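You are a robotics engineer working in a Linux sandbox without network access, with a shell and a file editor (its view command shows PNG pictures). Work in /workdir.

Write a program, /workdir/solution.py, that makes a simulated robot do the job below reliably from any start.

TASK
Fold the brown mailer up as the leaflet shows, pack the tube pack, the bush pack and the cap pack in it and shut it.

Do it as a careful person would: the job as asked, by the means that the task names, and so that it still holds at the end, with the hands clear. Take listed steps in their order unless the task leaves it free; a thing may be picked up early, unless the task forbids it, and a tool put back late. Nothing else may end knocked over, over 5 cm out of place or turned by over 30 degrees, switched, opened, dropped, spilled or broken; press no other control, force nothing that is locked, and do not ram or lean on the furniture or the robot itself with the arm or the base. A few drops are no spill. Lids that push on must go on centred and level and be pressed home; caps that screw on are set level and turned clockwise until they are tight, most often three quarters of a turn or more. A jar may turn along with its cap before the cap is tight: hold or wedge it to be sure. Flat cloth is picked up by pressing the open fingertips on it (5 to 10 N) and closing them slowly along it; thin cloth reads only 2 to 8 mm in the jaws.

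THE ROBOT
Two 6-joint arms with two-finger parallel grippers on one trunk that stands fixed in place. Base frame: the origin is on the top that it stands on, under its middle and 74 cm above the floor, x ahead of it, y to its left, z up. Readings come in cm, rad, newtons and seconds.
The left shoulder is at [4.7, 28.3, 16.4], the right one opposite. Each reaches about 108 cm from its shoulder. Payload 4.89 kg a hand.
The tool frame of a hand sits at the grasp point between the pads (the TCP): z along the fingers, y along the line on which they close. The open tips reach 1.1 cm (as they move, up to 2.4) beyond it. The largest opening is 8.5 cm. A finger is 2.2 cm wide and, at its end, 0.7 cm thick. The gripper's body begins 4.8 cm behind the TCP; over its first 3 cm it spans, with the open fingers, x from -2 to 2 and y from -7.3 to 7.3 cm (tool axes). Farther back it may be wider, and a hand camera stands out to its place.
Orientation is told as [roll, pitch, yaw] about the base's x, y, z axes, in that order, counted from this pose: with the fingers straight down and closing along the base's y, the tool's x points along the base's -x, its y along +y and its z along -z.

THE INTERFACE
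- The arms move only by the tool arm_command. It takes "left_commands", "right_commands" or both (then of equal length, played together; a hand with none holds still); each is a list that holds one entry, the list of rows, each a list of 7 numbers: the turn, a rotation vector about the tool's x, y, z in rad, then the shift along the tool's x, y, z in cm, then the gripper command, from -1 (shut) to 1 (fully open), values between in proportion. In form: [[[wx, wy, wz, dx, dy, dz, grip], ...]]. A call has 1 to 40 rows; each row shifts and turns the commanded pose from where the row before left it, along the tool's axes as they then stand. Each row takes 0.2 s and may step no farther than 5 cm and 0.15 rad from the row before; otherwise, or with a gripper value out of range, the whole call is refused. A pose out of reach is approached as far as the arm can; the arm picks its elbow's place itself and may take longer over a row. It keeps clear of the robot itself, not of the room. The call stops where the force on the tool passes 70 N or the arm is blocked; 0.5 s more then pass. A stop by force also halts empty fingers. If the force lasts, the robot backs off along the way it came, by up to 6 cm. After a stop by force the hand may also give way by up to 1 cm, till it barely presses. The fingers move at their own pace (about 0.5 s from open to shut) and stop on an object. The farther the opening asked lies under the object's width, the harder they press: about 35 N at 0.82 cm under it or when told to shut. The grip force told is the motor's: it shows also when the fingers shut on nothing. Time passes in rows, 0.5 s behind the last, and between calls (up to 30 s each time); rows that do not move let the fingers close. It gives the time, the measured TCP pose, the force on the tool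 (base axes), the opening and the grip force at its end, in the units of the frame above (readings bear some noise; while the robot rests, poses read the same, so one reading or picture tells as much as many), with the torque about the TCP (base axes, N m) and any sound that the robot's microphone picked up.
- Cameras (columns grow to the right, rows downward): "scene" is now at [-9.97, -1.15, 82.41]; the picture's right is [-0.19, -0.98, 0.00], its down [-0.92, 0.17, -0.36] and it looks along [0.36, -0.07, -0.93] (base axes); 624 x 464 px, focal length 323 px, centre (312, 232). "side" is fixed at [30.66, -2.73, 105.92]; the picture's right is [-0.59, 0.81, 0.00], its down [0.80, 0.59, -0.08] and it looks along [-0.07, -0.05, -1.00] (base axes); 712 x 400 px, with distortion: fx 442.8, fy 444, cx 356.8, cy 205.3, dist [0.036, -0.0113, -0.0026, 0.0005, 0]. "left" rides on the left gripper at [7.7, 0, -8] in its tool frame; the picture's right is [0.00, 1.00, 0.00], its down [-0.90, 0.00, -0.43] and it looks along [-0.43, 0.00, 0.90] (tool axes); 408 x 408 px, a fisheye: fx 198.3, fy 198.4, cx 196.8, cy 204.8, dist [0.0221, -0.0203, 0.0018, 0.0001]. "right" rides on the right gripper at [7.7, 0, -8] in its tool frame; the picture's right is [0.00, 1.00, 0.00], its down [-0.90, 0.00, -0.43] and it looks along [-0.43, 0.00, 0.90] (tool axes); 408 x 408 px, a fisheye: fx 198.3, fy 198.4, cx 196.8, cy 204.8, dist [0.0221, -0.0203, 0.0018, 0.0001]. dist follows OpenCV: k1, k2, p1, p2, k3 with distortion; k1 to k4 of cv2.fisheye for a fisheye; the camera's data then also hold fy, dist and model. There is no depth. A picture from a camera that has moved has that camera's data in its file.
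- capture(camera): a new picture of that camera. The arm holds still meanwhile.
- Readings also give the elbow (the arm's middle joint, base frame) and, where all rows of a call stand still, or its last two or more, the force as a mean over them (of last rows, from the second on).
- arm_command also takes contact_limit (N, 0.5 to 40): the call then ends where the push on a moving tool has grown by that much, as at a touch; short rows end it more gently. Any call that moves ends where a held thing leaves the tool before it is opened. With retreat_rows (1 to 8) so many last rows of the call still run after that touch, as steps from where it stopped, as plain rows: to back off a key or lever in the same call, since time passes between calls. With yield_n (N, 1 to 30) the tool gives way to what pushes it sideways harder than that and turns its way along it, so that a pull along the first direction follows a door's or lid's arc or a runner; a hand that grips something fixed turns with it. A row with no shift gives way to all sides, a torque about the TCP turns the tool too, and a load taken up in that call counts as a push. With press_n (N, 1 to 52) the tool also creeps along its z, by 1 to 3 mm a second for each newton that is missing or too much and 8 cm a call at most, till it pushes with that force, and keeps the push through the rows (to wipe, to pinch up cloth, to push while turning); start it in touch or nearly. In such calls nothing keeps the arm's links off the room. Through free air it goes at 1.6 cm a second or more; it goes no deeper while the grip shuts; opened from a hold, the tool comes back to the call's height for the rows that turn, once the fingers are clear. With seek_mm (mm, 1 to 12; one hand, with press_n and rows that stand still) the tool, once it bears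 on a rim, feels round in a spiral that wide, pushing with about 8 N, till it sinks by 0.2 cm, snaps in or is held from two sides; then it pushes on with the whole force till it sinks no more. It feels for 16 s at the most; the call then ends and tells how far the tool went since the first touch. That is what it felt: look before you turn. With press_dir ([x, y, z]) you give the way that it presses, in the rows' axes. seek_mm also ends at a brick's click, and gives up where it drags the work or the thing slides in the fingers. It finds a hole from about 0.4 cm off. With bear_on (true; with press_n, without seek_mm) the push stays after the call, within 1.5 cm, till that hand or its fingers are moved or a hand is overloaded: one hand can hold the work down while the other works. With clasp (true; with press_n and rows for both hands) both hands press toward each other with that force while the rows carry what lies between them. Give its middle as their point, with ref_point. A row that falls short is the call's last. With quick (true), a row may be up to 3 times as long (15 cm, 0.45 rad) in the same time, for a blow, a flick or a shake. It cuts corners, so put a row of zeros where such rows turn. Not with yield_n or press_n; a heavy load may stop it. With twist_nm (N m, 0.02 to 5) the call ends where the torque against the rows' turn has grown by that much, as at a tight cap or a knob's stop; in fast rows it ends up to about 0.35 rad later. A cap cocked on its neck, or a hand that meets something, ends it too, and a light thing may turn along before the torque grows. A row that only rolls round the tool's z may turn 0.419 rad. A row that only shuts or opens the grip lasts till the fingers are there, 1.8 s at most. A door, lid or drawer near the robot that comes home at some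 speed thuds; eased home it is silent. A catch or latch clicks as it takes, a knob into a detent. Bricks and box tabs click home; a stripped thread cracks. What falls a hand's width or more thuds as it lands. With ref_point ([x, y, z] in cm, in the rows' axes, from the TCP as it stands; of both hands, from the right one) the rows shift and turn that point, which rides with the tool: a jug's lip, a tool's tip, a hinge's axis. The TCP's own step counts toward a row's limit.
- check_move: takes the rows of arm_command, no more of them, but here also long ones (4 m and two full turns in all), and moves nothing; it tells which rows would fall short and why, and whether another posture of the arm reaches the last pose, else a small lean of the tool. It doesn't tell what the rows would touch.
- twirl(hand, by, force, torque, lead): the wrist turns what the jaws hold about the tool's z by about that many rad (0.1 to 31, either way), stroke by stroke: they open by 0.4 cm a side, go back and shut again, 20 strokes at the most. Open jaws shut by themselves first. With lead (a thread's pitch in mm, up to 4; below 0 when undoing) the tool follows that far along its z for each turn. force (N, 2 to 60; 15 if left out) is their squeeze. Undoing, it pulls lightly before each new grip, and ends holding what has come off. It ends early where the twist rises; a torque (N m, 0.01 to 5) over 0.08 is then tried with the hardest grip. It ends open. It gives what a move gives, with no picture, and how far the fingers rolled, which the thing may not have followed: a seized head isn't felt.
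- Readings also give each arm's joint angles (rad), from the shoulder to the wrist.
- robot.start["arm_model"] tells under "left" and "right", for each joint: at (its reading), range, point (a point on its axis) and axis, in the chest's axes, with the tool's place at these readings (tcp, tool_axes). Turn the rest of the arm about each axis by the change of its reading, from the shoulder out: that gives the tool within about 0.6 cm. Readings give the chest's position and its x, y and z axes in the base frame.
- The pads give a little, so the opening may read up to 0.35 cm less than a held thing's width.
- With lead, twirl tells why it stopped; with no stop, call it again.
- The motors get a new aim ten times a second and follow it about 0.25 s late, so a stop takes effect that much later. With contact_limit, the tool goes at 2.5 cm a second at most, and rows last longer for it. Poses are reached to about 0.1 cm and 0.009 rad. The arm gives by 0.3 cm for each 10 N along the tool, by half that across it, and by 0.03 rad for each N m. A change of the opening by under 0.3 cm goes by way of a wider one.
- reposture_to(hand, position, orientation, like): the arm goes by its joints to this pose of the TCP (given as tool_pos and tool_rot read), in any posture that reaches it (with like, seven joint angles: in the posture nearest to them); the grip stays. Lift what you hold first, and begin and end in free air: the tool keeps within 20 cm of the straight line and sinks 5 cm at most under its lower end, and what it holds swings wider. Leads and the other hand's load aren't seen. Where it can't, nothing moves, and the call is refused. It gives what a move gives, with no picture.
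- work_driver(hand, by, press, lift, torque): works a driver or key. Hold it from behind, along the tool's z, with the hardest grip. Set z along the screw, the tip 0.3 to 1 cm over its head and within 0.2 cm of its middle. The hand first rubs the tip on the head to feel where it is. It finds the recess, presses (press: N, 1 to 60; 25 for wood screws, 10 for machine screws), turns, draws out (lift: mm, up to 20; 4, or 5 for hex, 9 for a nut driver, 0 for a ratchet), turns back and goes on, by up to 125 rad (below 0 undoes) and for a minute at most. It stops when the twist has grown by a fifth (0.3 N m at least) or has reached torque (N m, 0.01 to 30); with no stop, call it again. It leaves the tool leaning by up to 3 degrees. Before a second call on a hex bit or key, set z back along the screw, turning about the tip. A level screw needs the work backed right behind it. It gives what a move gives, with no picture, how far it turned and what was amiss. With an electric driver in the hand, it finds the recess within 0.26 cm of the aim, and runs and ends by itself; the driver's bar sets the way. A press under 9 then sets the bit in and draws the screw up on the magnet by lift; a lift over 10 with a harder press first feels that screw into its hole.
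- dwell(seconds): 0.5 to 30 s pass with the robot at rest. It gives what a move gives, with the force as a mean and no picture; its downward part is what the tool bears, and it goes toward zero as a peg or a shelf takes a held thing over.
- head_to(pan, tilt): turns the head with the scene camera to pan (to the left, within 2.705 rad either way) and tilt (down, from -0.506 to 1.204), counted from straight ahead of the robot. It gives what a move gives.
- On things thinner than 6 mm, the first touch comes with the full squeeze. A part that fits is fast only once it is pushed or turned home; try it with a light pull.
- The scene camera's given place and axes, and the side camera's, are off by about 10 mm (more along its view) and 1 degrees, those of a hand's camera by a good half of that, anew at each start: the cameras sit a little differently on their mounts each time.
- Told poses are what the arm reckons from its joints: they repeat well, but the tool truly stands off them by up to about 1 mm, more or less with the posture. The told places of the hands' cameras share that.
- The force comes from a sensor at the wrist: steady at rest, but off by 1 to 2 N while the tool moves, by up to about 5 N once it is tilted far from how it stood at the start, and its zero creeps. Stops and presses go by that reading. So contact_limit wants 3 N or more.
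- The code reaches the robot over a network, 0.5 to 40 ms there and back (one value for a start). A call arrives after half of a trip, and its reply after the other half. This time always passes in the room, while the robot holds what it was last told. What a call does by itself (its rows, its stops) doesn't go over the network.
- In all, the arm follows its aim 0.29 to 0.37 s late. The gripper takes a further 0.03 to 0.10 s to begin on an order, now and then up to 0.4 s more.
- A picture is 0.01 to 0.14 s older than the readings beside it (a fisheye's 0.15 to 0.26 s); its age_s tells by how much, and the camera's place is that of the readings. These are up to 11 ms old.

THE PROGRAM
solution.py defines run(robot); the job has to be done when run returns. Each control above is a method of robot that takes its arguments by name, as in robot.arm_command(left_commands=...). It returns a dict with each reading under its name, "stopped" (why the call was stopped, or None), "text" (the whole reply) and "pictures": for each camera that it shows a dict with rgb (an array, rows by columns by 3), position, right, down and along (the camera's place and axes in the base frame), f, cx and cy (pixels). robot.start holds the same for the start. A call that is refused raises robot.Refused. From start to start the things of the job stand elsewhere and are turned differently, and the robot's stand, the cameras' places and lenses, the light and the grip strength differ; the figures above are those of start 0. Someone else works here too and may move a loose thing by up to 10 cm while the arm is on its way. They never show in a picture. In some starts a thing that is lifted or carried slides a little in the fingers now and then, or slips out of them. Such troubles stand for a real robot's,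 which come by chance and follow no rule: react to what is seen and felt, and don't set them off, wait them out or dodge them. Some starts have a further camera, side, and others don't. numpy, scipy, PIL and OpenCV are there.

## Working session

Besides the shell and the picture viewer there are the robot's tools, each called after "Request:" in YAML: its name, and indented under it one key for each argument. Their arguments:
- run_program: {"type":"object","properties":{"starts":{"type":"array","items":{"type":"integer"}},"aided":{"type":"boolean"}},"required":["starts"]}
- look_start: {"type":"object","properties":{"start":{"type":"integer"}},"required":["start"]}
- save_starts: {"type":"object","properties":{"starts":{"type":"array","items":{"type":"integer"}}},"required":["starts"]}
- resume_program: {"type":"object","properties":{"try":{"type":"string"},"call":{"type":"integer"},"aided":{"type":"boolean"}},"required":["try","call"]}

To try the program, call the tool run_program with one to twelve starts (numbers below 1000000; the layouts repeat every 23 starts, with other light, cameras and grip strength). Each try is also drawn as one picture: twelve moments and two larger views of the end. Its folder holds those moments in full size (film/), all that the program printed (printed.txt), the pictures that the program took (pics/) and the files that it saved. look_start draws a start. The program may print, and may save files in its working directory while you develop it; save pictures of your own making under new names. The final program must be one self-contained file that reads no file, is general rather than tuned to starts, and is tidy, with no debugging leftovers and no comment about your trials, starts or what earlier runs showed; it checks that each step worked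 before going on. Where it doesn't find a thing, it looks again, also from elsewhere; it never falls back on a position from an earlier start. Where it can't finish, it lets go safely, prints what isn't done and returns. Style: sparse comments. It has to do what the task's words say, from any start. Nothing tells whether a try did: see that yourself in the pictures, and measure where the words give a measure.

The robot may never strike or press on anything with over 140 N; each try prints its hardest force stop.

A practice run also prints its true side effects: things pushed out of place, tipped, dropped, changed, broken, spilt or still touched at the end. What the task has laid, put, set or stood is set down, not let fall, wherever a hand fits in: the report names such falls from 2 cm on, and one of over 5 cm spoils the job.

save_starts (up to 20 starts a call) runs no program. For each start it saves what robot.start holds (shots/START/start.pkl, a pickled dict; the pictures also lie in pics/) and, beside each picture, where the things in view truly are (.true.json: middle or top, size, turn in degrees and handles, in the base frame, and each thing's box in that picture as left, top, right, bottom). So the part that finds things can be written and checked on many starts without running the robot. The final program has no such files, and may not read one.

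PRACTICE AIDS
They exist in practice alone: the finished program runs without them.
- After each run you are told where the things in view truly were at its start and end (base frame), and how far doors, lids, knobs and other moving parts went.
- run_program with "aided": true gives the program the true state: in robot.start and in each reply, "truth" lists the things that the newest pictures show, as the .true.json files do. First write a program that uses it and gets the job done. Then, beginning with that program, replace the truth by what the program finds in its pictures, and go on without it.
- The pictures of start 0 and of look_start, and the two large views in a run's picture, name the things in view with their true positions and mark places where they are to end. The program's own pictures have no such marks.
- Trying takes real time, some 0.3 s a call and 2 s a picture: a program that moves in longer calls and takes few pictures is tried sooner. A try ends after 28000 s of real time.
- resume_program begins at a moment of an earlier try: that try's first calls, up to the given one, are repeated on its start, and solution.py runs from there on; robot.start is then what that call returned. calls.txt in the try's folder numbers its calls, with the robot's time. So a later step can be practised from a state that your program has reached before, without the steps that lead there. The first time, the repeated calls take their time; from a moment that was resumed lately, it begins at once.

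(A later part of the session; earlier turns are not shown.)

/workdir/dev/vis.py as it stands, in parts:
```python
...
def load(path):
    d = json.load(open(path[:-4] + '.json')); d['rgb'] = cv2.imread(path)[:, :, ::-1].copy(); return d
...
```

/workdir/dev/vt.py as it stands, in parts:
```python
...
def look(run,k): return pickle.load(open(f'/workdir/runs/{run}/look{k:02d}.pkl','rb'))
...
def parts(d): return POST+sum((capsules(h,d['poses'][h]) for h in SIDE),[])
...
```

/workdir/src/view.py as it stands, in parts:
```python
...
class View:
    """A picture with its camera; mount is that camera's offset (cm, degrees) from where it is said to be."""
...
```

```bash
cd /workdir; cat src/see.py src/view.py
```

```text
# ---------------------------------------------------------------- shapes

def blank():
    """Panels as name: (parent, point on the crease, direction away from it, outline).

    The origin is the middle of the base, u runs along the front wall and v towards the lid."""
    def both(half):
        return half + [(-u, v) for u, v in half[::-1]]

    ear = [(10, 6.25), (14.9, 6.25), (15.3, 6.7), (15.3, 10.7), (13, 12), (10, 12.2)]
    panels = {
        'base': (None, (0, 0), (0, 1), both([(10.33, -5.9), (10.33, 5.9)])),
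        'front': ('base', (0, -5.9), (0, -1), both([(0.1, -11.2), (0.85, -11.55), (1.2, -12.4), (10, -12.4), (10, -5.9)])),
        'back': ('base', (0, 5.9), (0, 1), both([(10, 5.9), (10, 12.43)])),
        'lid': ('back', (0, 12.43), (0, 1), both([(9.2, 12.43), (9.2, 23.9)])),
        'tuck': ('lid', (0, 23.9), (0, 1), both([(8.6, 23.9), (8.6, 27.5), (8, 29.1), (6.4, 29.75)]))}
    inner = [(17.51, 5.55), (23.7, 5.25), (23.7, 4.1), (23.95, 4.1), (23.95, 2.2), (23.7, 2.2)]
    sides = {
        'front ear': ('front', 10, [(u, -v) for u, v in ear[::-1]]),
        'back ear': ('back', 10, ear),
        'outer': ('base', 10.33, [(10.33, -6), (16.83, -6), (16.83, 6), (10.33, 6)]),
        'top': ('outer', 16.83, [(16.83, -6), (17.51, -5.55), (17.51, 5.55), (16.83, 6)]),
        'inner': ('top', 17.51, [(u, -v) for u, v in inner] + inner[::-1]),
        'wing': ('lid', 9.2, [(9.2, 12.85), (11, 13.4), (12.3, 14.5), (13.5, 16), (14.5, 17.5), (14.5, 21.4), (9.2, 23.2)])}
    for m, (name, (parent, hinge, outline)) in product((1, -1), sides.items()):
        parent = parent if parent in panels else (parent, m)
        panels[name, m] = parent, (m * hinge, 0), (m, 0), [(m * u, v) for u, v in outline][::m]
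    return panels


class Shape:
    """Hinged flat panels. A state holds x, y, z, yaw and the angles of the creases."""

    def __init__(self, panels, thick, step):
        self.panels, self.thick = panels, thick
        rim, normal, along, fill, owner = [], [], [], [], []
        for i, (_, _, _, outline) in enumerate(panels.values()):
            P = np.array(outline, float)
            for a, b in zip(P, np.roll(P, -1, 0)):
                t, n = unit(b - a), max(1, round(np.linalg.norm(b - a) / step))
                for f in (0, *((np.arange(n) + 0.5) / n)):
                    rim.append((*(a + f * (b - a)), 0))
                    along.append((*t, 0))
                    normal.append((t[1], -t[0], 0) if f else (0, 0, 0))
                    owner.append(i)
            fill += [(*(P.mean(0) + f * (p - P.mean(0))), 0, i) for p in P for f in (0.45, 0.85)]
        self.rim, self.normal, self.along, self.owner, self.fill = map(np.array, (rim, normal, along, owner, fill))

    def frames(self, state):
        F = {None: (rot(UP, state['yaw']), A(state['x'], state['y'], state.get('z', 0) + self.thick / 2))}
        for name, (parent, at, out, _) in self.panels.items():
            R, t = F[parent]
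            Q, at = rot((out[1], -out[0], 0), state.get(name, 0)), A(*at, 0)
            F[name] = R @ Q, t + R @ (at - Q @ at)
        return [np.array(x[1:]) for x in zip(*F.values())]

    def place(self, state, points, owner):
        R, t = self.frames(state)
        return np.einsum('nij,...nj->...ni', R[owner], points) + t[owner]

    def faces(self):
        return np.array([self.rim + s * self.thick / 2 * UP for s in (-1, 1)])

    def mask(self, view, state):
        q = np.round(view.project(self.place(state, self.faces(), self.owner)).clip(-2000, 2000) * 8).astype(np.int32)
        mask = np.zeros(view.rgb.shape[:2], np.uint8)
        for i in range(len(self.panels)):
            low, high = np.ascontiguousarray(q[:, self.owner == i])
            for polygon in (low, high, cv2.convexHull(np.vstack([low, high])) if len(self.panels) == 1 else high):
                cv2.fillPoly(mask, [polygon], 1, shift=3)
        return mask


def box(length, width, height):
    outline = [(a * length / 2, b * width / 2) for a, b in ((1, -1), (1, 1), (-1, 1), (-1, -1))]
    return Shape({'body': (None, (0, 0), (0, 1), outline)}, height, 0.4)


def finished(m):
    """The creases that are locked once side m is rolled over."""
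    return {'front': 85, 'back': 85, **{(name, m): 90 for name in ('outer', 'top', 'inner', 'front ear', 'back ear')}}


MAILER = Shape(blank(), 0.3, 0.8)
PACKS = {'tube': (13.5, 3.4, 1.7), 'bush': (7.0, 4.2, 1.7), 'cap': (6.6, 4.2, 1.7)}


# ---------------------------------------------------------------- pictures

def sample(image, q):
    flat = q.reshape(-1, 2).astype(np.float32)
    flat = np.pad(flat, ((0, -len(flat) % 256), (0, 0))).reshape(-1, 256, 2)
    got = cv2.remap(image, flat, None, cv2.INTER_LINEAR, borderMode=cv2.BORDER_CONSTANT)
    return got.reshape(-1, *image.shape[2:])[:q.size // 2].reshape(*q.shape[:-1], *image.shape[2:])


class View:
    """A picture with its camera; mount is that camera's offset (cm, degrees) from where it is said to be."""

    def __init__(self, name, picture, mount, robot_parts):
        self.name, self.mount = name, mount
        self.rgb = cv2.GaussianBlur(picture['rgb'].astype(np.float32), (0, 0), 0.7)
        self.eye, self.axes = A(*picture['position']), np.array([picture[k] for k in ('right', 'down', 'along')])
        self.f, self.centre = A(picture['f'], picture.get('fy', picture['f'])), A(picture['cx'], picture['cy']) - 0.5
        self.fisheye, self.dist = picture.get('model') == 'fisheye', np.resize([*picture.get('dist', ()), 0, 0, 0, 0, 0], 5)
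        rows, cols = self.rgb.shape[:2]
        q = (np.stack(np.meshgrid(np.arange(0, cols, 4), np.arange(0, rows, 4)), -1) + 1.5 - self.centre) / self.f
        r = np.linalg.norm(q, axis=-1, keepdims=True) + 1e-9
        angle = r if self.fisheye else np.arctan(r)
        rays = np.concatenate([q / r * np.sin(angle), np.cos(angle)], -1).reshape(-1, 3) @ self.axes
        ends = self.eye + rays * (self.eye[2] / np.maximum(-rays[:, 2:], self.eye[2] / 200))
        parts = [c for c, gap in zip(robot_parts, gaps([(self.eye, self.eye, 0)], robot_parts)[0]) if gap > 1]
        clear = gaps([(self.eye, end, 0) for end in ends], parts).min(1) > 0.4
        whole = lambda cells: cv2.resize(cells.reshape(q.shape[:2]).astype(np.float32), (cols, rows)) > 0.9
        self.clear = whole(clear & (r.ravel() < 1.03))
        self.table = self.clear & whole((np.abs(ends[:, 0] - 18) < 15) & (np.abs(ends[:, 1]) < 48) & (ends[:, 2] < 0.1))

    def project(self, P, mount=None):
        m = self.mount if mount is None else mount
        x, y, z = np.moveaxis(((P - self.eye) @ self.axes.T - m[:3]) @ Rot.from_rotvec(np.radians(m[3:])).as_matrix(), -1, 0)
        k = self.dist
        if self.fisheye:
            r = np.hypot(x, y) + 1e-9
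            a = np.minimum(np.arctan2(r, z), 1.7)
            s = a * np.polyval([*k[3::-1], 1], a * a) / r
            x, y = x * s, y * s
        else:
            x, y = (np.clip(t / np.maximum(z, 0.1), -2, 2) for t in (x, y))
            r2 = np.minimum(x * x + y * y, 1.6)
            s = np.polyval([k[4], k[1], k[0], 1], r2)
            x, y = (x * s + 2 * k[2] * x * y + k[3] * (r2 + 2 * x * x), y * s + k[2] * (r2 + 2 * y * y) + 2 * k[3] * x * y)
        return np.stack([x, y], -1) * self.f + self.centre

    def grey(self):
        """Colour of the bare table."""
        seen = self.rgb[self.table]
        plain = seen[(np.ptp(seen, axis=1) < 0.27 * seen.max(1)) & (seen.sum(1) > 150)]
        return np.median(plain, 0) if len(plain) > 500 else None

    def classify(self, grey):
        """Mark where the picture tells anything, how much it looks like card, and each pack's contrast and hue."""
        ramp = lambda x, a, b: np.clip((x - a) / (b - a), 0, 1).astype(np.float32)
        grow = lambda mask, n: cv2.dilate(mask.astype(np.uint8), np.ones((n, n), np.uint8)) > 0
        rgb = self.rgb / grey.astype(np.float32)
        light = rgb.mean(-1) + 0.01
        warm = (rgb[..., 0] - rgb[..., 2]) / (3 * light)
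        self.known = (self.clear & ~grow((light < 0.4) & (np.abs(warm + 0.03) < 0.13) | (light < 0.1), 3)).astype(np.float32)
        blue, yellow, glow = -warm * light, (rgb[..., 1] - rgb[..., 2]) / 3, np.log(light.clip(0.5))
        self.card = ramp(warm, 0, 0.18) * ~grow(yellow > 0.22 * light, 5)
        self.goods = grow(np.maximum(blue, yellow) > 0.22 * light, 15 if self.fisheye else 5)
        self.tones = {'tube': (2.5 * ramp(blue, 0, 0.16), 2 * ramp(blue, 0.04, 0.1)),
                      'bush': (2 * ramp(yellow, 0, 0.3) + glow, 2.5 * ramp(yellow, 0.14, 0.21)),
                      'cap': (3.3 * glow - 2 * ramp(np.abs(warm), 0.08, 0.25), 3 * ramp(np.abs(warm - 0.04), 0.1, 0.06) - 1.8)}
        self.shaded = {**self.tones, 'tube': (2.5 * ramp(-warm, -0.03, 0.17), 2 * ramp(-warm, 0.03, 0.1))}
        white, self.glaring = ramp(rgb.min(-1), 1.35, 1.75), dict(self.tones)
        for name in ('tube', 'bush'):
            tone, hue = self.tones[name]
            self.glaring[name] = np.maximum(tone, 2.5 * white), hue + 0.8 * white

    def edges(self, state, reach):
        """Points of the mailer's silhouette, their normals in the picture and where the edge is seen along those."""
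        shape, faces = MAILER, MAILER.faces()
        P = shape.place(state, faces, shape.owner)
        q = self.project(P)
        n = (self.project(shape.place(state, faces[0] + 0.1 * shape.along, shape.owner)) - q[0]) @ [[0, 1], [-1, 0]]
        n /= np.linalg.norm(n, axis=1, keepdims=True) + 1e-9
        scale = np.linalg.norm(P[0] - self.eye, axis=1) / self.f[0]
        mask, found = shape.mask(self, state).astype(np.float32), []
        for out in (n, -n):
            face = (q * out).sum(-1).argmax(0)
            p = q[face, np.arange(len(n))]
            free = sample(mask, p + 2 * out) + sample(mask, p + 3.5 * out) < 0.2
            i = np.flatnonzero(free & shape.normal.any(1) & (sample(self.known, p) > 0.5) & (scale > 0.035))
            if not len(i):
                continue
            step = np.clip(reach / scale[i] / 16, 0.35, 2.5)[:, None]
            s = np.arange(-22, 23) * step
            line = p[i, None] + s[..., None] * out[i, None]
            ink, known = sample(self.card, line), sample(self.known, line) > 0.9
            a, b, k = ink[:, 6:-6], ink[:, 7:-5], known[:, 1:-11] & known[:, 6:-6] & known[:, 12:]
            falls = (a >= 0.5) & (b < 0.5) & (ink[:, 1:-11] > 0.6) & (ink[:, 12:] < 0.4) & k
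            where = s[:, 6:-6] + step * (a - 0.5) / np.maximum(a - b, 1e-6)
            where = where[np.arange(len(i)), np.where(falls, np.abs(where), 1e3).argmin(1)]
            i, where = i[falls.any(1)], where[falls.any(1)]
            found.append((i, face[i], out[i], (p[i] * out[i]).sum(1) + where, scale[i]))
        return [np.concatenate(x) for x in zip(*found)]


def fit(views, state, spread, reaches, mounts=None):
    """Move the free entries of a state (and the mounts) until the mailer's silhouette lies on the edges seen."""
    keys, mounts, faces = list(spread), mounts or {}, MAILER.faces()
    x = A(*(state.get(k, 0) for k in keys), *(m for mount in mounts.values() for m in mount))
    prior = np.r_[x[:len(keys)], np.zeros(6 * len(mounts))]
    sigma = A(*spread.values(), *(0.8 if camera == 'scene' else 0.45 for camera in mounts for _ in range(6)))
    unpack = lambda x: ({**state, **dict(zip(keys, x))}, dict(zip(mounts, x[len(keys):].reshape(-1, 6))))
    for reach in reaches:
        seen = [(v, e) for v in views if (e := v.edges(unpack(x)[0], reach)) and len(e[0])]
        if not seen:
            return state

        def misses(x):
            now, mount = unpack(x)
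            P = MAILER.place(now, faces, MAILER.owner)
            return np.concatenate([((v.project(P[face, i], mount.get(v.name)) * n).sum(1) - at) * scale
                                   for v, (i, face, n, at, scale) in seen])

        noise = np.concatenate([0.08 + 0.7 * e[4] for _, e in seen])
        r = misses(x)
        J = np.array([(misses(x + 0.01 * e) - r) / 0.01 for e in np.eye(len(x))]).T
        d = np.zeros(len(x))
        for _ in range(6):
            w = 0.25 / noise ** 2 / (1 + ((r + J @ d) / np.maximum(noise, reach / 3)) ** 2) ** 2
            H = J.T @ (w[:, None] * J) + np.diag(sigma ** -2)
            d = -np.linalg.solve(H, J.T @ (w * r) + (x - prior) / sigma ** 2)
        x = x + d
        for camera, mount in unpack(x)[1].items():
            mounts[camera][:] = mount
    return unpack(x)[0]


def grid(x, y, dx, dy, step):
    return np.stack(np.meshgrid(x + np.arange(-dx, dx + 0.01, step), y + np.arange(-dy, dy + 0.01, step), 0), -1).reshape(-1, 3)


def search(rate, cells, yaws):
    """The best rating over places and turns, and where it is."""
    scores = np.array([rate(cells, rot(UP, yaw)) for yaw in yaws])
    turn, i = np.unravel_index(scores.argmax(), scores.shape)
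    return scores.max(), dict(x=cells[i, 0], y=cells[i, 1], yaw=yaws[turn])


def overlap(views, state):
    """Area (cm2) of the mailer's silhouettes that looks like card, less the area that does not; and the area seen."""
    total = np.zeros(2)
    for v in views:
        mask = MAILER.mask(v, state) > 0
        pixel = (np.clip(np.linalg.norm(v.eye - (state['x'], state['y'], 3)), 20, 70) / v.f[0]) ** 2
        known = v.known[mask] * ~v.goods[mask]
        total += pixel * A(((2 * v.card[mask] - 1) * known).sum(), known.sum())
    return total


def track_mailer(views, state, unsure=(), mounts=None):
    """How well the mailer is seen, and its state refined from the expected one; the unsure creases may be at any angle."""
    pose, results = dict(x=3, y=3, yaw=8), []
    body = MAILER.place({**state, 'x': 0, 'y': 0, 'yaw': 0}, MAILER.fill[::2, :3], MAILER.fill[::2, 3].astype(int))
    locked = [k for m in (1, -1) if state.get(('top', m), 0) > 80 for k in finished(m)]
    aloft = ('lid', ('wing', 1), ('wing', -1)) if state.get('back', 0) > 45 and state.get('lid', 0) < 45 else ()
    guesses = [(grid(24, 0, 22, 26, 1.7), np.arange(-180, 180, 7.5), ())]
    if 'x' in state:
        near = grid(state['x'], state['y'], 12, 12, 1.2), state['yaw'] + np.arange(-30, 31, 6), ()
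        guesses[:0] = [(None, None, ())] + [(None, None, aloft)] * bool(aloft) + [near]

    def rate(cells, R):
        return sum(sample((2 * v.card - 1) * v.known, v.project(cells[:, None] + body @ R.T)) for v in views[:3]).sum(1)

    for cells, yaws, bent in guesses:
        now = {**state, **({} if cells is None else search(rate, cells, yaws)[1])}
        for key in (*unsure, *bent):
            now[key] = max(np.arange(0, 111, 7.5), key=lambda a: overlap(views, {**now, key: a})[0] - 0.08 * abs(a - state.get(key, 0)))
        loose = [k for k in list(MAILER.panels)[1:] if (now.get(k) or 'ear' in k[0] or k in aloft) and k not in locked]
        now = fit(views, now, {**pose, **dict.fromkeys(loose, 1.5)}, (2.5, 1.5), mounts)
        now = fit(views, now, {**pose, **dict.fromkeys(loose, 6)}, (1.2, 0.8, 0.5, 0.4), mounts)
        good, seen = overlap(views, now)
        results.append((good / (seen + 20) - 0.02 * len(results), now))
        if results[-1][0] > 0.8:
            break
    return max(results, key=lambda r: r[0])


def rate_pack(name, views, light, x, y, z, dx, dy, step):
    """Rates places of a pack by its hue and by the contrast along each side of its top, in a map made of all views."""
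    length, width, height = PACKS[name]
    corner, pixel = A(x - dx - 9, y - dy - 9), step / 2
    xy = corner + pixel * np.stack(np.meshgrid(np.arange((2 * dx + 18) / pixel), np.arange((2 * dy + 18) / pixel)), -1)
    total, weight = 0, 1e-3
    for v in views:
        layers = np.dstack([*getattr(v, light)[name], v.clear])
        top, foot = (sample(layers, v.project(np.insert(xy, 2, level, -1))) for level in (z + height, z))
        w = (top[..., 2] > 0.99) * (30 / np.hypot(np.linalg.norm(xy - v.eye[:2], axis=-1), v.eye[2])) ** 2
        beside = np.where(foot[..., 2] > 0.99, np.minimum(top[..., 0], foot[..., 0]), top[..., 0])
        total, weight = total + w[..., None] * np.dstack([top[..., 0], beside, top[..., 1:]]), weight + w[..., None]
    tone, beside, hue, seen = cv2.split(cv2.GaussianBlur(np.float32(total / weight), (0, 0), 0.7))
    along = np.linspace(-0.8, 0.8, 5 if step > 0.3 else 12)
    sides = np.array([[(a, b) if i else (b, a) for a in along] for i in (0, 1) for b in (-1, 1)])
    inset = np.where(np.abs(sides) == 1, sides, 0) * (0.15 + 0.6 * step)
    sides = sides * (length / 2, width / 2)

    def rate(cells, R):
        read = lambda image, P: sample(image, (cells[:, None, None, :2] + P @ R[:2, :2].T - corner) / pixel)
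        contrast = np.tanh(read(tone, sides - inset) - read(beside, sides + inset))
        contrast = (contrast * (0.3 + 0.7 * read(seen, sides + inset))).mean(-1)
        return (contrast.mean(-1) + contrast.min(-1)) / 2 * read(hue, 0.8 * sides).mean((1, 2)).clip(0, 1)
    return rate


def find_pack(name, views, near=None, dx=28, dy=68):
    """Pose of a pack lying on the table or in the mailer, or None. Close to where it is expected, glare may pass for it."""
    x, y, z = (near['x'], near['y'], near['z']) if near else (18, 0, 0)
    light = 'shaded' if z else 'glaring' if dx < 5 else 'tones'
    match, pack = search(rate_pack(name, views, light, x, y, z, dx, dy, 0.7), grid(x, y, dx, dy, 0.7), np.arange(0, 180, 7.5))
    if match < (0.35 if z else (0.73 if name == 'cap' else 0.48) - 0.15 * (dx < 5)):
        return None
    x, y, yaw = pack.values()
    yaws = yaw + np.arange(-12, 13, 1.5)
    return {**search(rate_pack(name, views, light, x, y, z, 1, 1, 0.15), grid(x, y, 1.2, 1.2, 0.15), yaws)[1], 'z': z}


class Eyes:
    def __init__(self, robot, bot):
        self.robot, self.bot = robot, bot
        self.mounts = {camera: np.zeros(6) for camera in ('scene', 'left', 'right')}
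        self.greys = {}

    def views(self):
        self.bot.wait(0.5)
        parts = POST + [c for h in SIDE for c in capsules(h, self.bot.pose(h))]
        views = [View(c, self.robot.capture(camera=c)['pictures'][c], mount, parts) for c, mount in self.mounts.items()]
        for v in views:
            grey = v.grey()
            first = self.greys.setdefault(v.name, np.full(3, 115.0) if grey is None else grey)
            v.classify(first if grey is None else first * np.clip(grey.sum() / first.sum(), 0.75, 1.3))
        return views
```

```bash
cd /workdir; cat runs/065_start706/log.txt | head -60; ls runs/065_start706 runs/065_start706/pics | head -60; cat dev/lk.py; cat dev/vt.py; cat src/dev.py src/x1.py
```

```text
#2 survey+5 l r @21.5,-15.2,122   
#7 survey+7 l r   
#11 look 1 q0.46 err -0.09,0.28,0.8   
#12 survey+5 l r   
#17 survey+7 l r   
#21 look 3 q0.46 err -0.10,0.31,0.7   
#22 survey+5 l r   
#27 survey+7 l r   
#31 look 5 q0.46 err -0.17,0.32,0.7   
   STUCK the flat blank is not seen
FAILED find the mailer
#32 withdraw+5 l   
#33 withdraw+5 r   
#34 park+6 l r   
real 85
runs/065_start706:
calls.txt
film
film.png
log.txt
look00.pkl
look01.pkl
look02.pkl
look03.pkl
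look04.pkl
look05.pkl
pics
printed.txt
solution.py

runs/065_start706/pics:
000_left.json
000_left.png
000_right.json
000_right.png
000_scene.json
000_scene.png
000_side.json
000_side.png
005_scene.json
005_scene.png
006_left.json
006_left.png
007_right.json
007_right.png
010_scene.json
010_scene.png
011_left.json
011_left.png
012_right.json
012_right.png
016_scene.json
016_scene.png
017_left.json
017_left.png
018_right.json
018_right.png
021_scene.json
021_scene.png
022_left.json
022_left.png
023_right.json
023_right.png
027_scene.json
027_scene.png
028_left.json
028_left.png
029_right.json
029_right.png
032_scene.json
032_scene.png
033_left.json
033_left.png
034_right.json
034_right.png
import sys,pickle,numpy as np,cv2
# usage: lk.py run:look:cam ...
ims=[]
for a in sys.argv[1:]:
    r,k,c=a.split(':'); d=pickle.load(open(f'/workdir/runs/{r}/look{int(k):02d}.pkl','rb'))
    im=d['pics'][{'s':'scene','l':'left','r':'right'}[c]]['rgb']; im=cv2.resize(im,(int(im.shape[1]*408/im.shape[0]),408))
    im=np.ascontiguousarray(im[:,(im.shape[1]-408)//2:][:,:408]); cv2.putText(im,a[4:],(4,14),0,0.5,(255,0,0),1); ims.append(im)
while len(ims)%4: ims.append(ims[0]*0)
cv2.imwrite('/workdir/pics/m.png',np.vstack([np.hstack(ims[i:i+4]) for i in range(0,len(ims),4)])[...,::-1])
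import sys,pickle,glob,json,time
src='/workdir/src/'
exec(open(src+'core.py').read()+open(src+'see.py').read()+open(src+'view.py').read())
def look(run,k): return pickle.load(open(f'/workdir/runs/{run}/look{k:02d}.pkl','rb'))
def looks(run): return [pickle.load(open(f,'rb')) for f in sorted(glob.glob(f'/workdir/runs/{run}/look*.pkl'))]
def parts(d): return POST+sum((capsules(h,d['poses'][h]) for h in SIDE),[])
def tstate(d): return {**{k:v for k,v in d['expect'].items()},**d['known']}
def save(ims,n=4,size=None,name='m'):
    ims=[cv2.resize(np.uint8(np.clip(i,0,255)),size or (408,408),interpolation=cv2.INTER_AREA) for i in ims]
    while len(ims)%n: ims.append(ims[0]*0)
    cv2.imwrite(f'/workdir/pics/{name}.png',np.vstack([np.hstack(ims[i:i+n]) for i in range(0,len(ims),n)])[...,::-1])
def mkviews(d,mounts,greys,cams=('scene','left','right')):
    V=[View(c,d['pics'][c],mounts[c],parts(d)) for c in cams if c in d['pics']]
    for v in V:
        if v.name not in greys: greys[v.name]=v.grey()
        v.classify(greys[v.name])
    return V
def draw(v,state,shape=None,name='mailer',reach=None):
    shape=shape or MAILER
    im=v.rgb.copy(); im[v.known<0.5]*=0.5; M=shape.mask(v,state); im[cv2.morphologyEx(M,cv2.MORPH_GRADIENT,np.ones((2,2),np.uint8))>0]=(0,255,0)
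    if v.name=='scene': im=im[60:300,190:430]
    return im
def ortho(views,state,lim=(-26,26,-14,32),res=0.05,z=0.3,power=4):
    u,w=np.meshgrid(np.arange(lim[0],lim[1],res),np.arange(lim[3],lim[2],-res)); P=np.stack([u,w,u*0+z],-1)@rot(UP,state['yaw']).T+A(state['x'],state['y'],0)
    acc=0;W=1e-30
    for v in views:
        q=v.project(P); d=np.linalg.norm(P-v.eye,axis=-1); k=sample(v.known,q)*(v.f[0]/d*(v.eye[2]/d))**power
        acc=acc+k[...,None]*sample(np.dstack([v.paint['mailer'],v.light]),q); W=W+k
    return acc/W[...,None]
RUNS=('043_start46','043_start49','043_start60','043_start65')

def mkv(d):
    V=[View(c,d['pics'][c],d['mounts'][c].copy(),parts(d)) for c in ('scene','left','right')]
    for v in V:
        grey=v.grey(); first=d['greys'].get(v.name, grey)
        v.classify(first if grey is None else first*np.clip(grey.sum()/first.sum(),0.75,1.3))
    return V


# ---- development wrapper
import sys, pickle, time, traceback
_LOG = open('log.txt', 'w')
def log(*a): print(*a, file=_LOG, flush=True)
NAMES = {'front wall': 'front', 'back wall': 'back', 'lid': 'lid', 'tuck flap': 'tuck'}
for _s, _m in (('right', 1), ('left', -1)):
    for _a, _b in (('front ear', 'front ear'), ('back ear', 'back ear'), ('outer wall', 'outer'), ('wall top', 'top'), ('inner wall', 'inner'), ('lid wing', 'wing')): NAMES[_s + ' ' + _a] = (_b, _m)
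def short(k): return k[:2].upper() if isinstance(k, str) else ''.join(w[0] for w in k[0].split()).upper() + '+-'[k[1] < 0]
def truth(r): return {t['name'].replace('brown mailer ', ''): t for t in r.get('truth', [])}
def true_state(r):
    t = truth(r); s = {NAMES[k]: t[k]['now'] for k in NAMES if k in t}
    if 'brown mailer' in t: m = t['brown mailer']; s.update(x=m['centre'][0], y=m['centre'][1], yaw=m['yaw'])
    return s
class Count:
    def __init__(s, r): s._r = r; s.n = 0; s.start = r.start; s.Refused = r.Refused; s.known = {}; s.shown = {}
    def __getattr__(s, k):
        def f(**kw):
            s.n += 1; r = getattr(s._r, k)(**kw); s.reply = r; s.known.update(true_state(r))
            if r.get('stopped') and 'held thing' not in r['stopped']: log('   STOP', r['stopped'][:90])
            return r
        return f
    def news(s):
        out = ''
        if 'x' in s.known and any(abs(s.known[k] - s.shown.get(k, 999)) > t for k, t in (('x', 0.25), ('y', 0.25), ('yaw', 1.1))):
            out += '@%.1f,%.1f,%.0f ' % tuple(s.known[k] for k in ('x', 'y', 'yaw')); s.shown.update({k: s.known[k] for k in ('x', 'y', 'yaw')})
        for k in NAMES.values():
            if k in s.known and abs(s.known[k] - s.shown.get(k, 0)) > 2.5: out += '%s=%.0f ' % (short(k), s.known[k]); s.shown[k] = s.known[k]
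        return out
def caller():
    f = sys._getframe(2)
    while f.f_code.co_name in ('go', 'move', '_move', 'both', '<lambda>', 'approach'): f = f.f_back
    return '%s+%d' % (f.f_code.co_name, f.f_lineno - f.f_code.co_firstlineno)
_play = Bot.play
def _devplay(s, path, **kw):
    tag = caller()
    for h, P in path.items():
        o = other(h); ms = [margin(h, x, capsules(o, path[o][i] if o in path else s.cmd[o])) for i, x in enumerate(P)]
        if min(ms) < 0.3: log('   MARGIN', tag, h, int(np.argmin(ms)), len(P), round(min(ms), 1), np.round(P[int(np.argmin(ms))][0], 1))
    heard = s.heard
    try: _play(s, path, **kw)
    finally:
        msg = ''
        for h in path:
            e = s.pose(h)[0] - s.cmd[h][0]; f = s.force(h); msg += ' ' + h[0]
            if np.linalg.norm(e) > 0.25: msg += ' e' + ','.join('%.1f' % x for x in e)
            if np.linalg.norm(f) > 3: msg += ' F' + ','.join('%.0f' % x for x in f)
            if abs(s.opening(h) - (s.cmd[h][2] + 1) * 4.25) > 0.12: msg += ' op%.2f' % s.opening(h)
        if not QUIET: log('#%d' % s.robot.n, tag + msg, s.robot.news(), s.heard[len(heard):], '' if 'held thing' not in (s.last['stopped'] or '') else 'LEFT')
Bot.play = _devplay
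QUIET = False
def run(robot):
    t0 = time.time()
    try: main(Count(robot))
    except Exception: log(''.join(traceback.format_exc().splitlines(True)[-9:]))
    log('real', round(time.time() - t0))
_views = Eyes.views
K = [0]
def _devviews(s):
    s.bot.wait(0.5); pics = {}; seen = {}; things = {}; robot = s.robot
    class Keep:
        def capture(_, camera):
            r = robot.capture(camera=camera); pics[camera] = dict(r['pictures'][camera]); seen.update(true_state(r)); things.update(truth(r)); return r
    s.robot = Keep(); wait = s.bot.wait; s.bot.wait = lambda t: None
    try: V = _views(s)
    finally: s.robot = robot; s.bot.wait = wait
    robot.things.update(things); robot.seen = seen
    pickle.dump(dict(pics=pics, seen=seen, known=dict(robot.known), things=things, expect=dict(JOB.state), packs=dict(JOB.packs), clicks=dict(JOB.clicks), mounts=s.mounts, greys=s.greys, poses={h: s.bot.pose(h) for h in SIDE}, n=robot.n), open('look%02d.pkl' % K[0], 'wb')); K[0] += 1
    return V
Eyes.views = _devviews
_track = track_mailer
def track_mailer(views, state, unsure=(), mounts=None):
    match, s = _track(views, state, unsure, mounts); r = JOB.robot; T = r.known
    if len(views) > 1:
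        if 'x' in T: msg = 'err %.2f,%.2f,%.1f ' % (s['x'] - T['x'], s['y'] - T['y'], wrap(s['yaw'] - T['yaw'])) + ' '.join('%s %.0f/%.0f' % (short(n), s.get(n, 0), T[n]) for n in r.seen if n not in ('x', 'y', 'yaw') and n[0] not in ('top',) and abs(s.get(n, 0) - T[n]) > 9)
        else: msg = '%.1f,%.1f,%.0f' % placed(s)
        log('#%d look %d q%.2f' % (r.n, K[0] - 1, match), msg, ' '.join('?%s=%.0f' % (short(n), s[n]) for n in unsure), r.news())
    return match, s
_find = find_pack
def find_pack(name, views, *a):
    s = _find(name, views, *a); t = JOB.robot.things.get(name + ' pack')
    log('   find', name, K[0] - 1, s and '%.1f,%.1f,%.0f' % placed(s), s and t and 'err %.2f,%.2f,%.1f z%.1f' % (s['x'] - t['centre'][0], s['y'] - t['centre'][1], wrap(s['yaw'] - t['yaw'], 180), t['centre'][2]))
    return s
_stuck = Stuck.__init__
def _devstuck(s, *a): _stuck(s, *a); log('   STUCK', *a)
Stuck.__init__ = _devstuck
_plan = Job.plan_carry
def _devplan(s, name, *a):
    t = time.time(); p = _plan(s, name, *a); log('   plan', name, '%.0f,%.0f,%.0f' % placed(s.packs[name]), p and '%s c%d t%d a%d goal%s r%d %s gate%s' % (p[0], *p[1][1:4], np.round(placed(p[2]), 1).tolist(), p[3], list(p[5].values()), np.round(p[4][1][0][:2]).tolist()), '%.1fs' % (time.time() - t)); return p
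Job.plan_carry = _devplan
_reaches = Bot.reaches
def _devreach(s, h, way):
    ok = _reaches(s, h, way)
    if not ok: log('   CHECK', s.robot.reply['text'][:150])
    return ok
Bot.reaches = _devreach
_step = Job.step
def _devstep(s, words, action, done, *unsure):
    def act():
        pickle.dump(dict(state=s.state, packs=s.packs, clicks=s.clicks, mounts=s.eyes.mounts, greys=s.eyes.greys, holds=list(s.holds), cmd=s.bot.cmd, ground=getattr(s, 'ground', 0)), open('at%03d.pkl' % s.robot.n, 'wb'))
        log('== %s try %d #%d t=%.0f' % (words, s.retry, s.robot.n, s.bot.last.get('clock', 0))); action()
    _step(s, words, act, done, *unsure)
Job.step = _devstep
def main(robot):
    global JOB
    robot.things = {}; robot.seen = {}; JOB = Job(robot)
    try: JOB.run(); log('DONE t=%.0f' % JOB.bot.last['clock'])
    except Stuck: log('FAILED', JOB.todo); JOB.back_off()
```

```bash
cd /workdir; python3 dev/lk.py 065_start706:0:s 065_start706:0:l 065_start706:0:r 065_start706:1:s 065_start706:1:l 065_start706:1:r && echo ok; F='^#[0-9]+ [a-z_]+\+[0-9]+( [lr]( op[0-9.]+)?)+ *$'; grep -v -E "$F" runs/065_start701/log.txt | sed -n '/crease an inner wall try 0/,$p'
```

```text
ok
== crease an inner wall try 0 #135 t=243
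#138 lift+3 l e-0.1,0.1,0.3 F-1,0,5   
#140 lift+7 l e0.0,0.7,0.1 F1,22,4 @29.7,0.0,89   
#147 look 18 q0.90 err 0.10,-0.01,-0.1  ?I+=2 
== crease an inner wall try 1 #147 t=265
#150 lift+3 l F-1,0,7   
#152 lift+7 l e0.0,0.8,0.1 F1,24,4   
#153 lift+14 l e-0.1,0.1,0.3 F-2,1,9 @29.8,-0.3,89 T+=3 I+=94   
#154 crease_inner+10 l BE+=73 T+=9 I+=143   
#155 crease_inner+11 l BE+=69 T+=1 I+=73   
#159 look 19 q0.89 err -0.01,-0.03,-0.3  ?I+=76 
== raise a side wall try 0 #159 t=287
#160 crease_outer+4 l I+=83   
#161 crease_outer+5 l e0.0,0.3,0.1 F-0,8,4 I+=92   
#162 crease_outer+6 l F-0,5,1 BE+=90 O+=90 I+=74   
#163 crease_outer+7 l BE+=69 O+=43   
#167 look 20 q0.90 err 0.02,-0.03,-0.3  ?O+=43 
== roll a side wall over the ears try 0 #167 t=302
#168 free+3 r @30.1,-0.2,89 FE+=86 FE-=83   
#169 hold_lid+11 r FR=86   
#173 look 21 q0.90 err -0.04,-0.08,-0.1   
#174 hold_lid+14 r F-0,-0,4 op0.27 @31.5,-0.5,89 BA=81 LI=5 TU=8 O+=32   
#178 look 22 q0.87 err 0.05,-0.04,-0.8   
#179 roll+17 l @31.2,-0.5,89   
#180 roll+18 l e0.0,0.2,0.9 F-7,13,31 op6.09 @31.1,-1.2,89 BE+=86 O+=76 T+=-13 I+=88   
#181 roll+21 l e-0.1,0.3,0.4 F-8,14,18 op7.07 BE+=82 O+=60 T+=-9 I+=120   
#182 seat+2 l e0.1,-0.2,1.6 F-18,-1,55 op7.65 BE+=93 O+=64 T+=-3 I+=116   
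#183 seat+4 l e0.1,-0.1,1.5 F-17,0,54 op7.68   
#184 seat+5 l op7.68 @31.4,-0.6,89 BE+=84   
#185 seat+2 l e0.2,0.2,1.5 F-12,14,59 op7.68 @30.7,-0.5,89 BA=84 I+=119   
#186 seat+4 l e0.2,0.2,1.5 F-11,14,56 op7.68   
#187 seat+5 l F1,2,-2 op7.68 I+=116   
#188 seat+2 l e0.2,0.0,1.6 F-17,6,60 op7.48 @31.9,-0.6,89 LI=-2 TU=11   
#189 seat+4 l e0.2,0.0,1.6 F-16,5,59 op7.48   
#191 seat+2 l e0.2,0.1,1.7 F-13,7,59 op7.48 @31.3,-0.5,89 LI=2 TU=8 O+=67   
#192 seat+4 l e0.2,0.1,1.7 F-11,7,56 op7.51   
#194 roll+27 l e0.1,0.2,0.2 F-1,7,7 op7.48 O+=72 T+=-6   
   STUCK the tabs did not click
#195 withdraw+5 r @31.0,-1.2,89 TU=1 O+=67 T+=-3   
#196 withdraw+5 l @31.6,-1.8,85 BA=75 BE+=71 O+=42 I+=74   
#197 park+6 l e0.5,0.0,-0.1 r   
#201 look 23 q0.92 err 0.23,-0.03,0.2   
== roll a side wall over the ears try 1 #201 t=366
#206 look 24 q0.89 err -0.04,0.15,-0.0   
#207 hold_lid+14 r @56.1,11.2,53  heard: thud 
   STUCK the jaws hold no card
#213 look 25 q-0.95 err -54.27,13.89,7.1   
   STUCK the mailer is not seen as expected
#218 look 26 q-0.95 err -54.26,13.88,7.1   
   STUCK the mailer is not seen as expected
#223 look 27 q-0.95 err -54.27,13.89,7.1   
   STUCK the mailer is not seen as expected
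#228 look 28 q-0.95 err -54.27,13.89,7.1   
   STUCK the mailer is not seen as expected
   STUCK the mailer is not seen as expected
FAILED roll a side wall over the ears
real 749
```

View /workdir/pics/m.png

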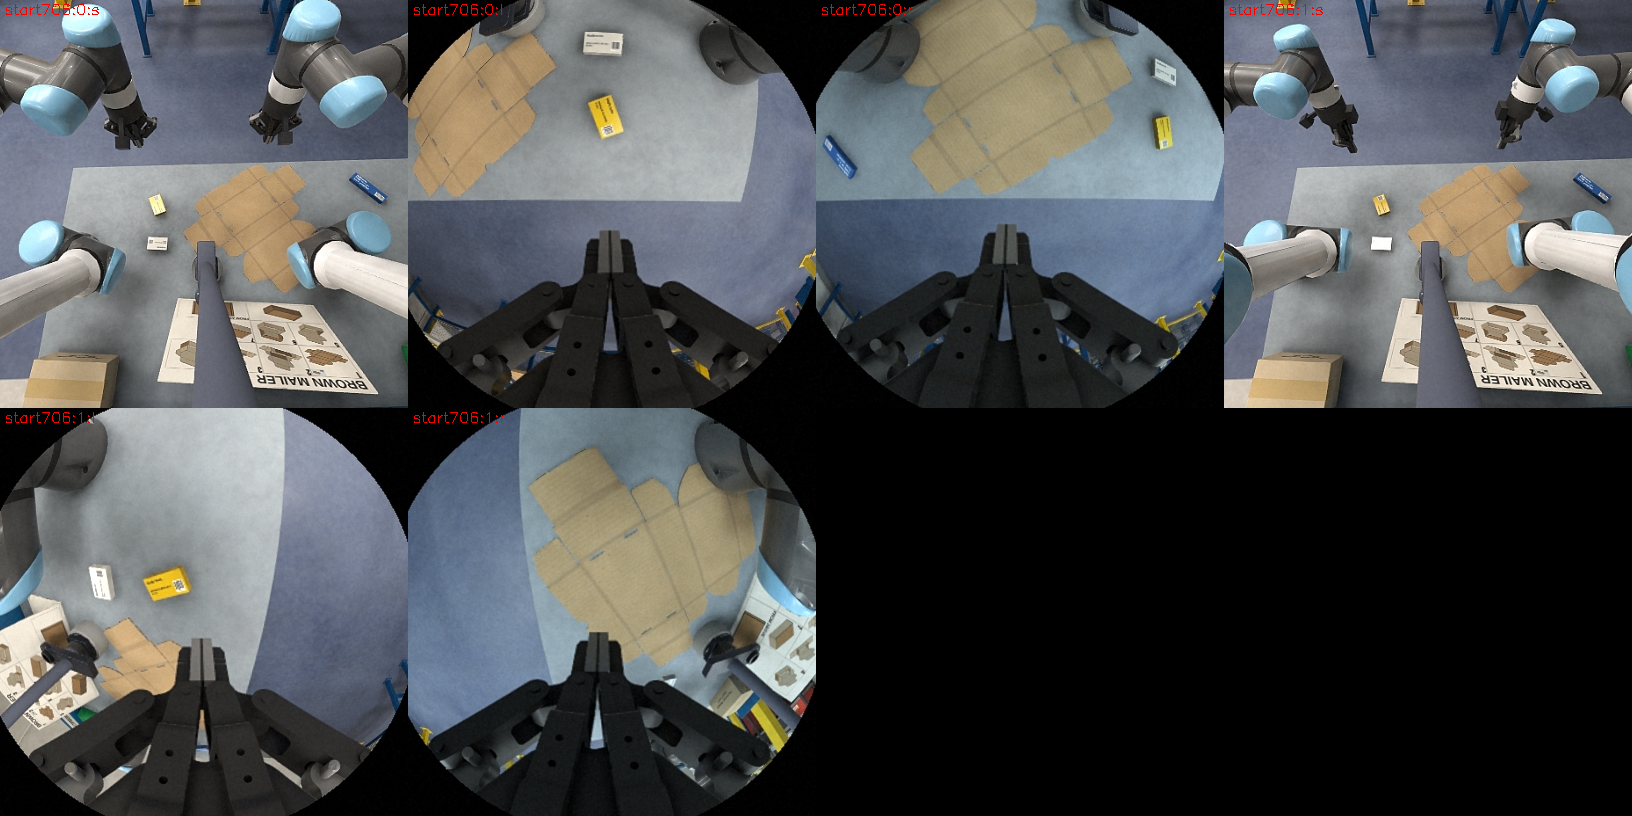

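```bash
cd /workdir; cat > dev/k13.py <<'E'
exec(open('/workdir/dev/vt.py').read())
import os
rows=[]
for r in sorted(glob.glob('/workdir/runs/*')):
    f=r+'/look00.pkl'
    if not os.path.exists(f): continue
    try: d=pickle.load(open(f,'rb'))
    except Exception: continue
    if 'greys' not in d or 'poses' not in d: continue
    out=os.path.basename(r)
    for c in ('scene','left','right'):
        try: g=d['greys'][c]
        except Exception: continue
        out+=' | %s r%.2f'%(np.round(g).astype(int), np.ptp(g)/g.max())
    rows.append(out)
print('\n'.join(rows[-45:]))
d=look('065_start706',0)
for c in ('scene','left','right'):
    v=View(c,d['pics'][c],d['mounts'][c].copy(),parts(d)); seen=v.rgb[v.table]; s=np.ptp(seen,axis=1)/seen.max(1)
    print(c,len(seen),np.histogram(s,np.arange(0,0.8,0.04))[0])
E
python3 dev/k13.py; python3 dev/lk.py 065_start701:20:s 065_start701:20:l 065_start701:21:s 065_start701:21:r 065_start701:22:s 065_start701:22:l 065_start701:22:r 065_start701:23:s 065_start701:24:s 065_start701:24:r 065_start701:24:l 065_start701:25:s
```

```text
059_start241 | [109 113 114] r0.04 | [125 128 130] r0.04 | [114 118 120] r0.05
059_start242 | [122 128 132] r0.07 | [132 138 141] r0.06 | [117 120 121] r0.03
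059_start243 | [123 133 140] r0.12 | [128 137 147] r0.13 | [107 117 123] r0.13
059_start244 | [112 114 118] r0.06 | [123 130 140] r0.12 | [ 97 102 107] r0.10
059_start245 | [101 100  98] r0.02 | [104 110 113] r0.07 | [105 102 100] r0.05
059_start248 | [112 112 111] r0.01 | [106 102  99] r0.06 | [101  99  97] r0.04
060_start245 | [100 100  98] r0.02 | [105 110 113] r0.07 | [105 102 100] r0.05
060_start247 | [126 120 115] r0.09 | [109 108 106] r0.02 | [104 104 104] r0.00
060_start249 | [106 116 118] r0.11 | [157 167 165] r0.06 | [110 120 123] r0.10
060_start250 | [105 114 117] r0.10 | [ 96 100 101] r0.05 | [128 134 141] r0.10
060_start251 | [107 112 117] r0.08 | [113 121 124] r0.09 | [119 124 126] r0.06
060_start252 | [90 94 95] r0.04 | [84 91 89] r0.07 | [96 97 93] r0.03
060_start460 | [107 111 116] r0.08 | [104 109 111] r0.06 | [102 105 107] r0.04
060_start461 | [ 90  91 100] r0.10 | [104 104 106] r0.02 | [144 143 142] r0.02
060_start463 | [124 124 122] r0.02 | [124 122 122] r0.01 | [117 114 113] r0.03
060_start465 | [ 98 104 104] r0.05 | [118 110 102] r0.13 | [106 110 109] r0.04
060_start467 | [112 114 116] r0.03 | [152 145 142] r0.06 | [120 124 124] r0.03
060_start476 | [115 124 132] r0.13 | [119 134 145] r0.17 | [109 119 123] r0.11
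061_start247 | [126 120 115] r0.09 | [109 108 106] r0.02 | [104 104 104] r0.00
062_start247 | [126 120 115] r0.09 | [109 108 106] r0.02 | [104 104 104] r0.00
063_start247 | [126 120 115] r0.09 | [109 108 106] r0.02 | [104 104 104] r0.00
064_start690 | [121 128 132] r0.08 | [160 163 167] r0.05 | [121 130 134] r0.09
064_start691 | [121 125 126] r0.04 | [116 120 119] r0.04 | [111 111 110] r0.01
064_start692 | [105 108 109] r0.03 | [143 142 137] r0.04 | [124 123 121] r0.03
064_start693 | [105 109 108] r0.04 | [135 138 133] r0.03 | [137 142 137] r0.04
064_start695 | [112 114 108] r0.05 | [128 132 129] r0.03 | [138 140 136] r0.03
064_start698 | [128 136 147] r0.13 | [143 146 152] r0.06 | [138 149 156] r0.11
064_start699 | [93 95 96] r0.03 | [107 107 107] r0.01 | [145 147 151] r0.04
064_start700 | [101 110 118] r0.14 | [105 113 118] r0.11 | [103 112 119] r0.14
064_start704 | [125 124 117] r0.07 | [129 130 121] r0.06 | [127 132 125] r0.05
064_start707 | [135 135 139] r0.03 | [146 145 145] r0.01 | [122 124 125] r0.02
064_start708 | [ 95 100 104] r0.08 | [141 144 151] r0.06 | [ 99 109 120] r0.17
064_start710 | [106 104 105] r0.02 | [ 95  98 101] r0.06 | [103 111 117] r0.11
065_start694 | [130 135 130] r0.03 | [157 157 152] r0.03 | [148 152 151] r0.02
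065_start695 | [112 114 108] r0.05 | [127 131 128] r0.03 | [139 141 136] r0.03
065_start696 | [103 108 112] r0.08 | [124 129 129] r0.04 | [102 106 108] r0.06
065_start697 | [121 122 118] r0.03 | [151 160 163] r0.07 | [106 110 110] r0.04
065_start699 | [93 95 96] r0.03 | [107 107 108] r0.01 | [145 147 151] r0.04
065_start701 | [116 119 116] r0.02 | [123 126 120] r0.04 | [105 106 100] r0.06
065_start702 | [98 96 91] r0.07 | [ 99 100  98] r0.02 | [98 99 97] r0.02
065_start703 | [89 95 96] r0.07 | [110 114 114] r0.04 | [ 97 101 101] r0.04
065_start705 | [134 134 136] r0.02 | [157 170 174] r0.10 | [128 143 148] r0.14
065_start706 | [163 165 164] r0.01 | [147 152 153] r0.04 | [142 144 138] r0.05
065_start707 | [135 136 139] r0.03 | [147 145 145] r0.01 | [122 124 124] r0.02
065_start709 | [104 111 109] r0.06 | [110 117 117] r0.06 | [110 116 113] r0.05
scene 22439 [11808   717   319   121   111   161   174   182   287  2447  6102     2
     6     1     1     0     0     0     0]
left 41291 [14208 12787   803   124   126   122   174   207   434  8988  2492    36
    42    44    45    51    50    79    93]
right 41280 [   62   774   777   692 11716  2951 16007  7851    14    21    16    20
    27    26    36    53    80    98    44]
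```

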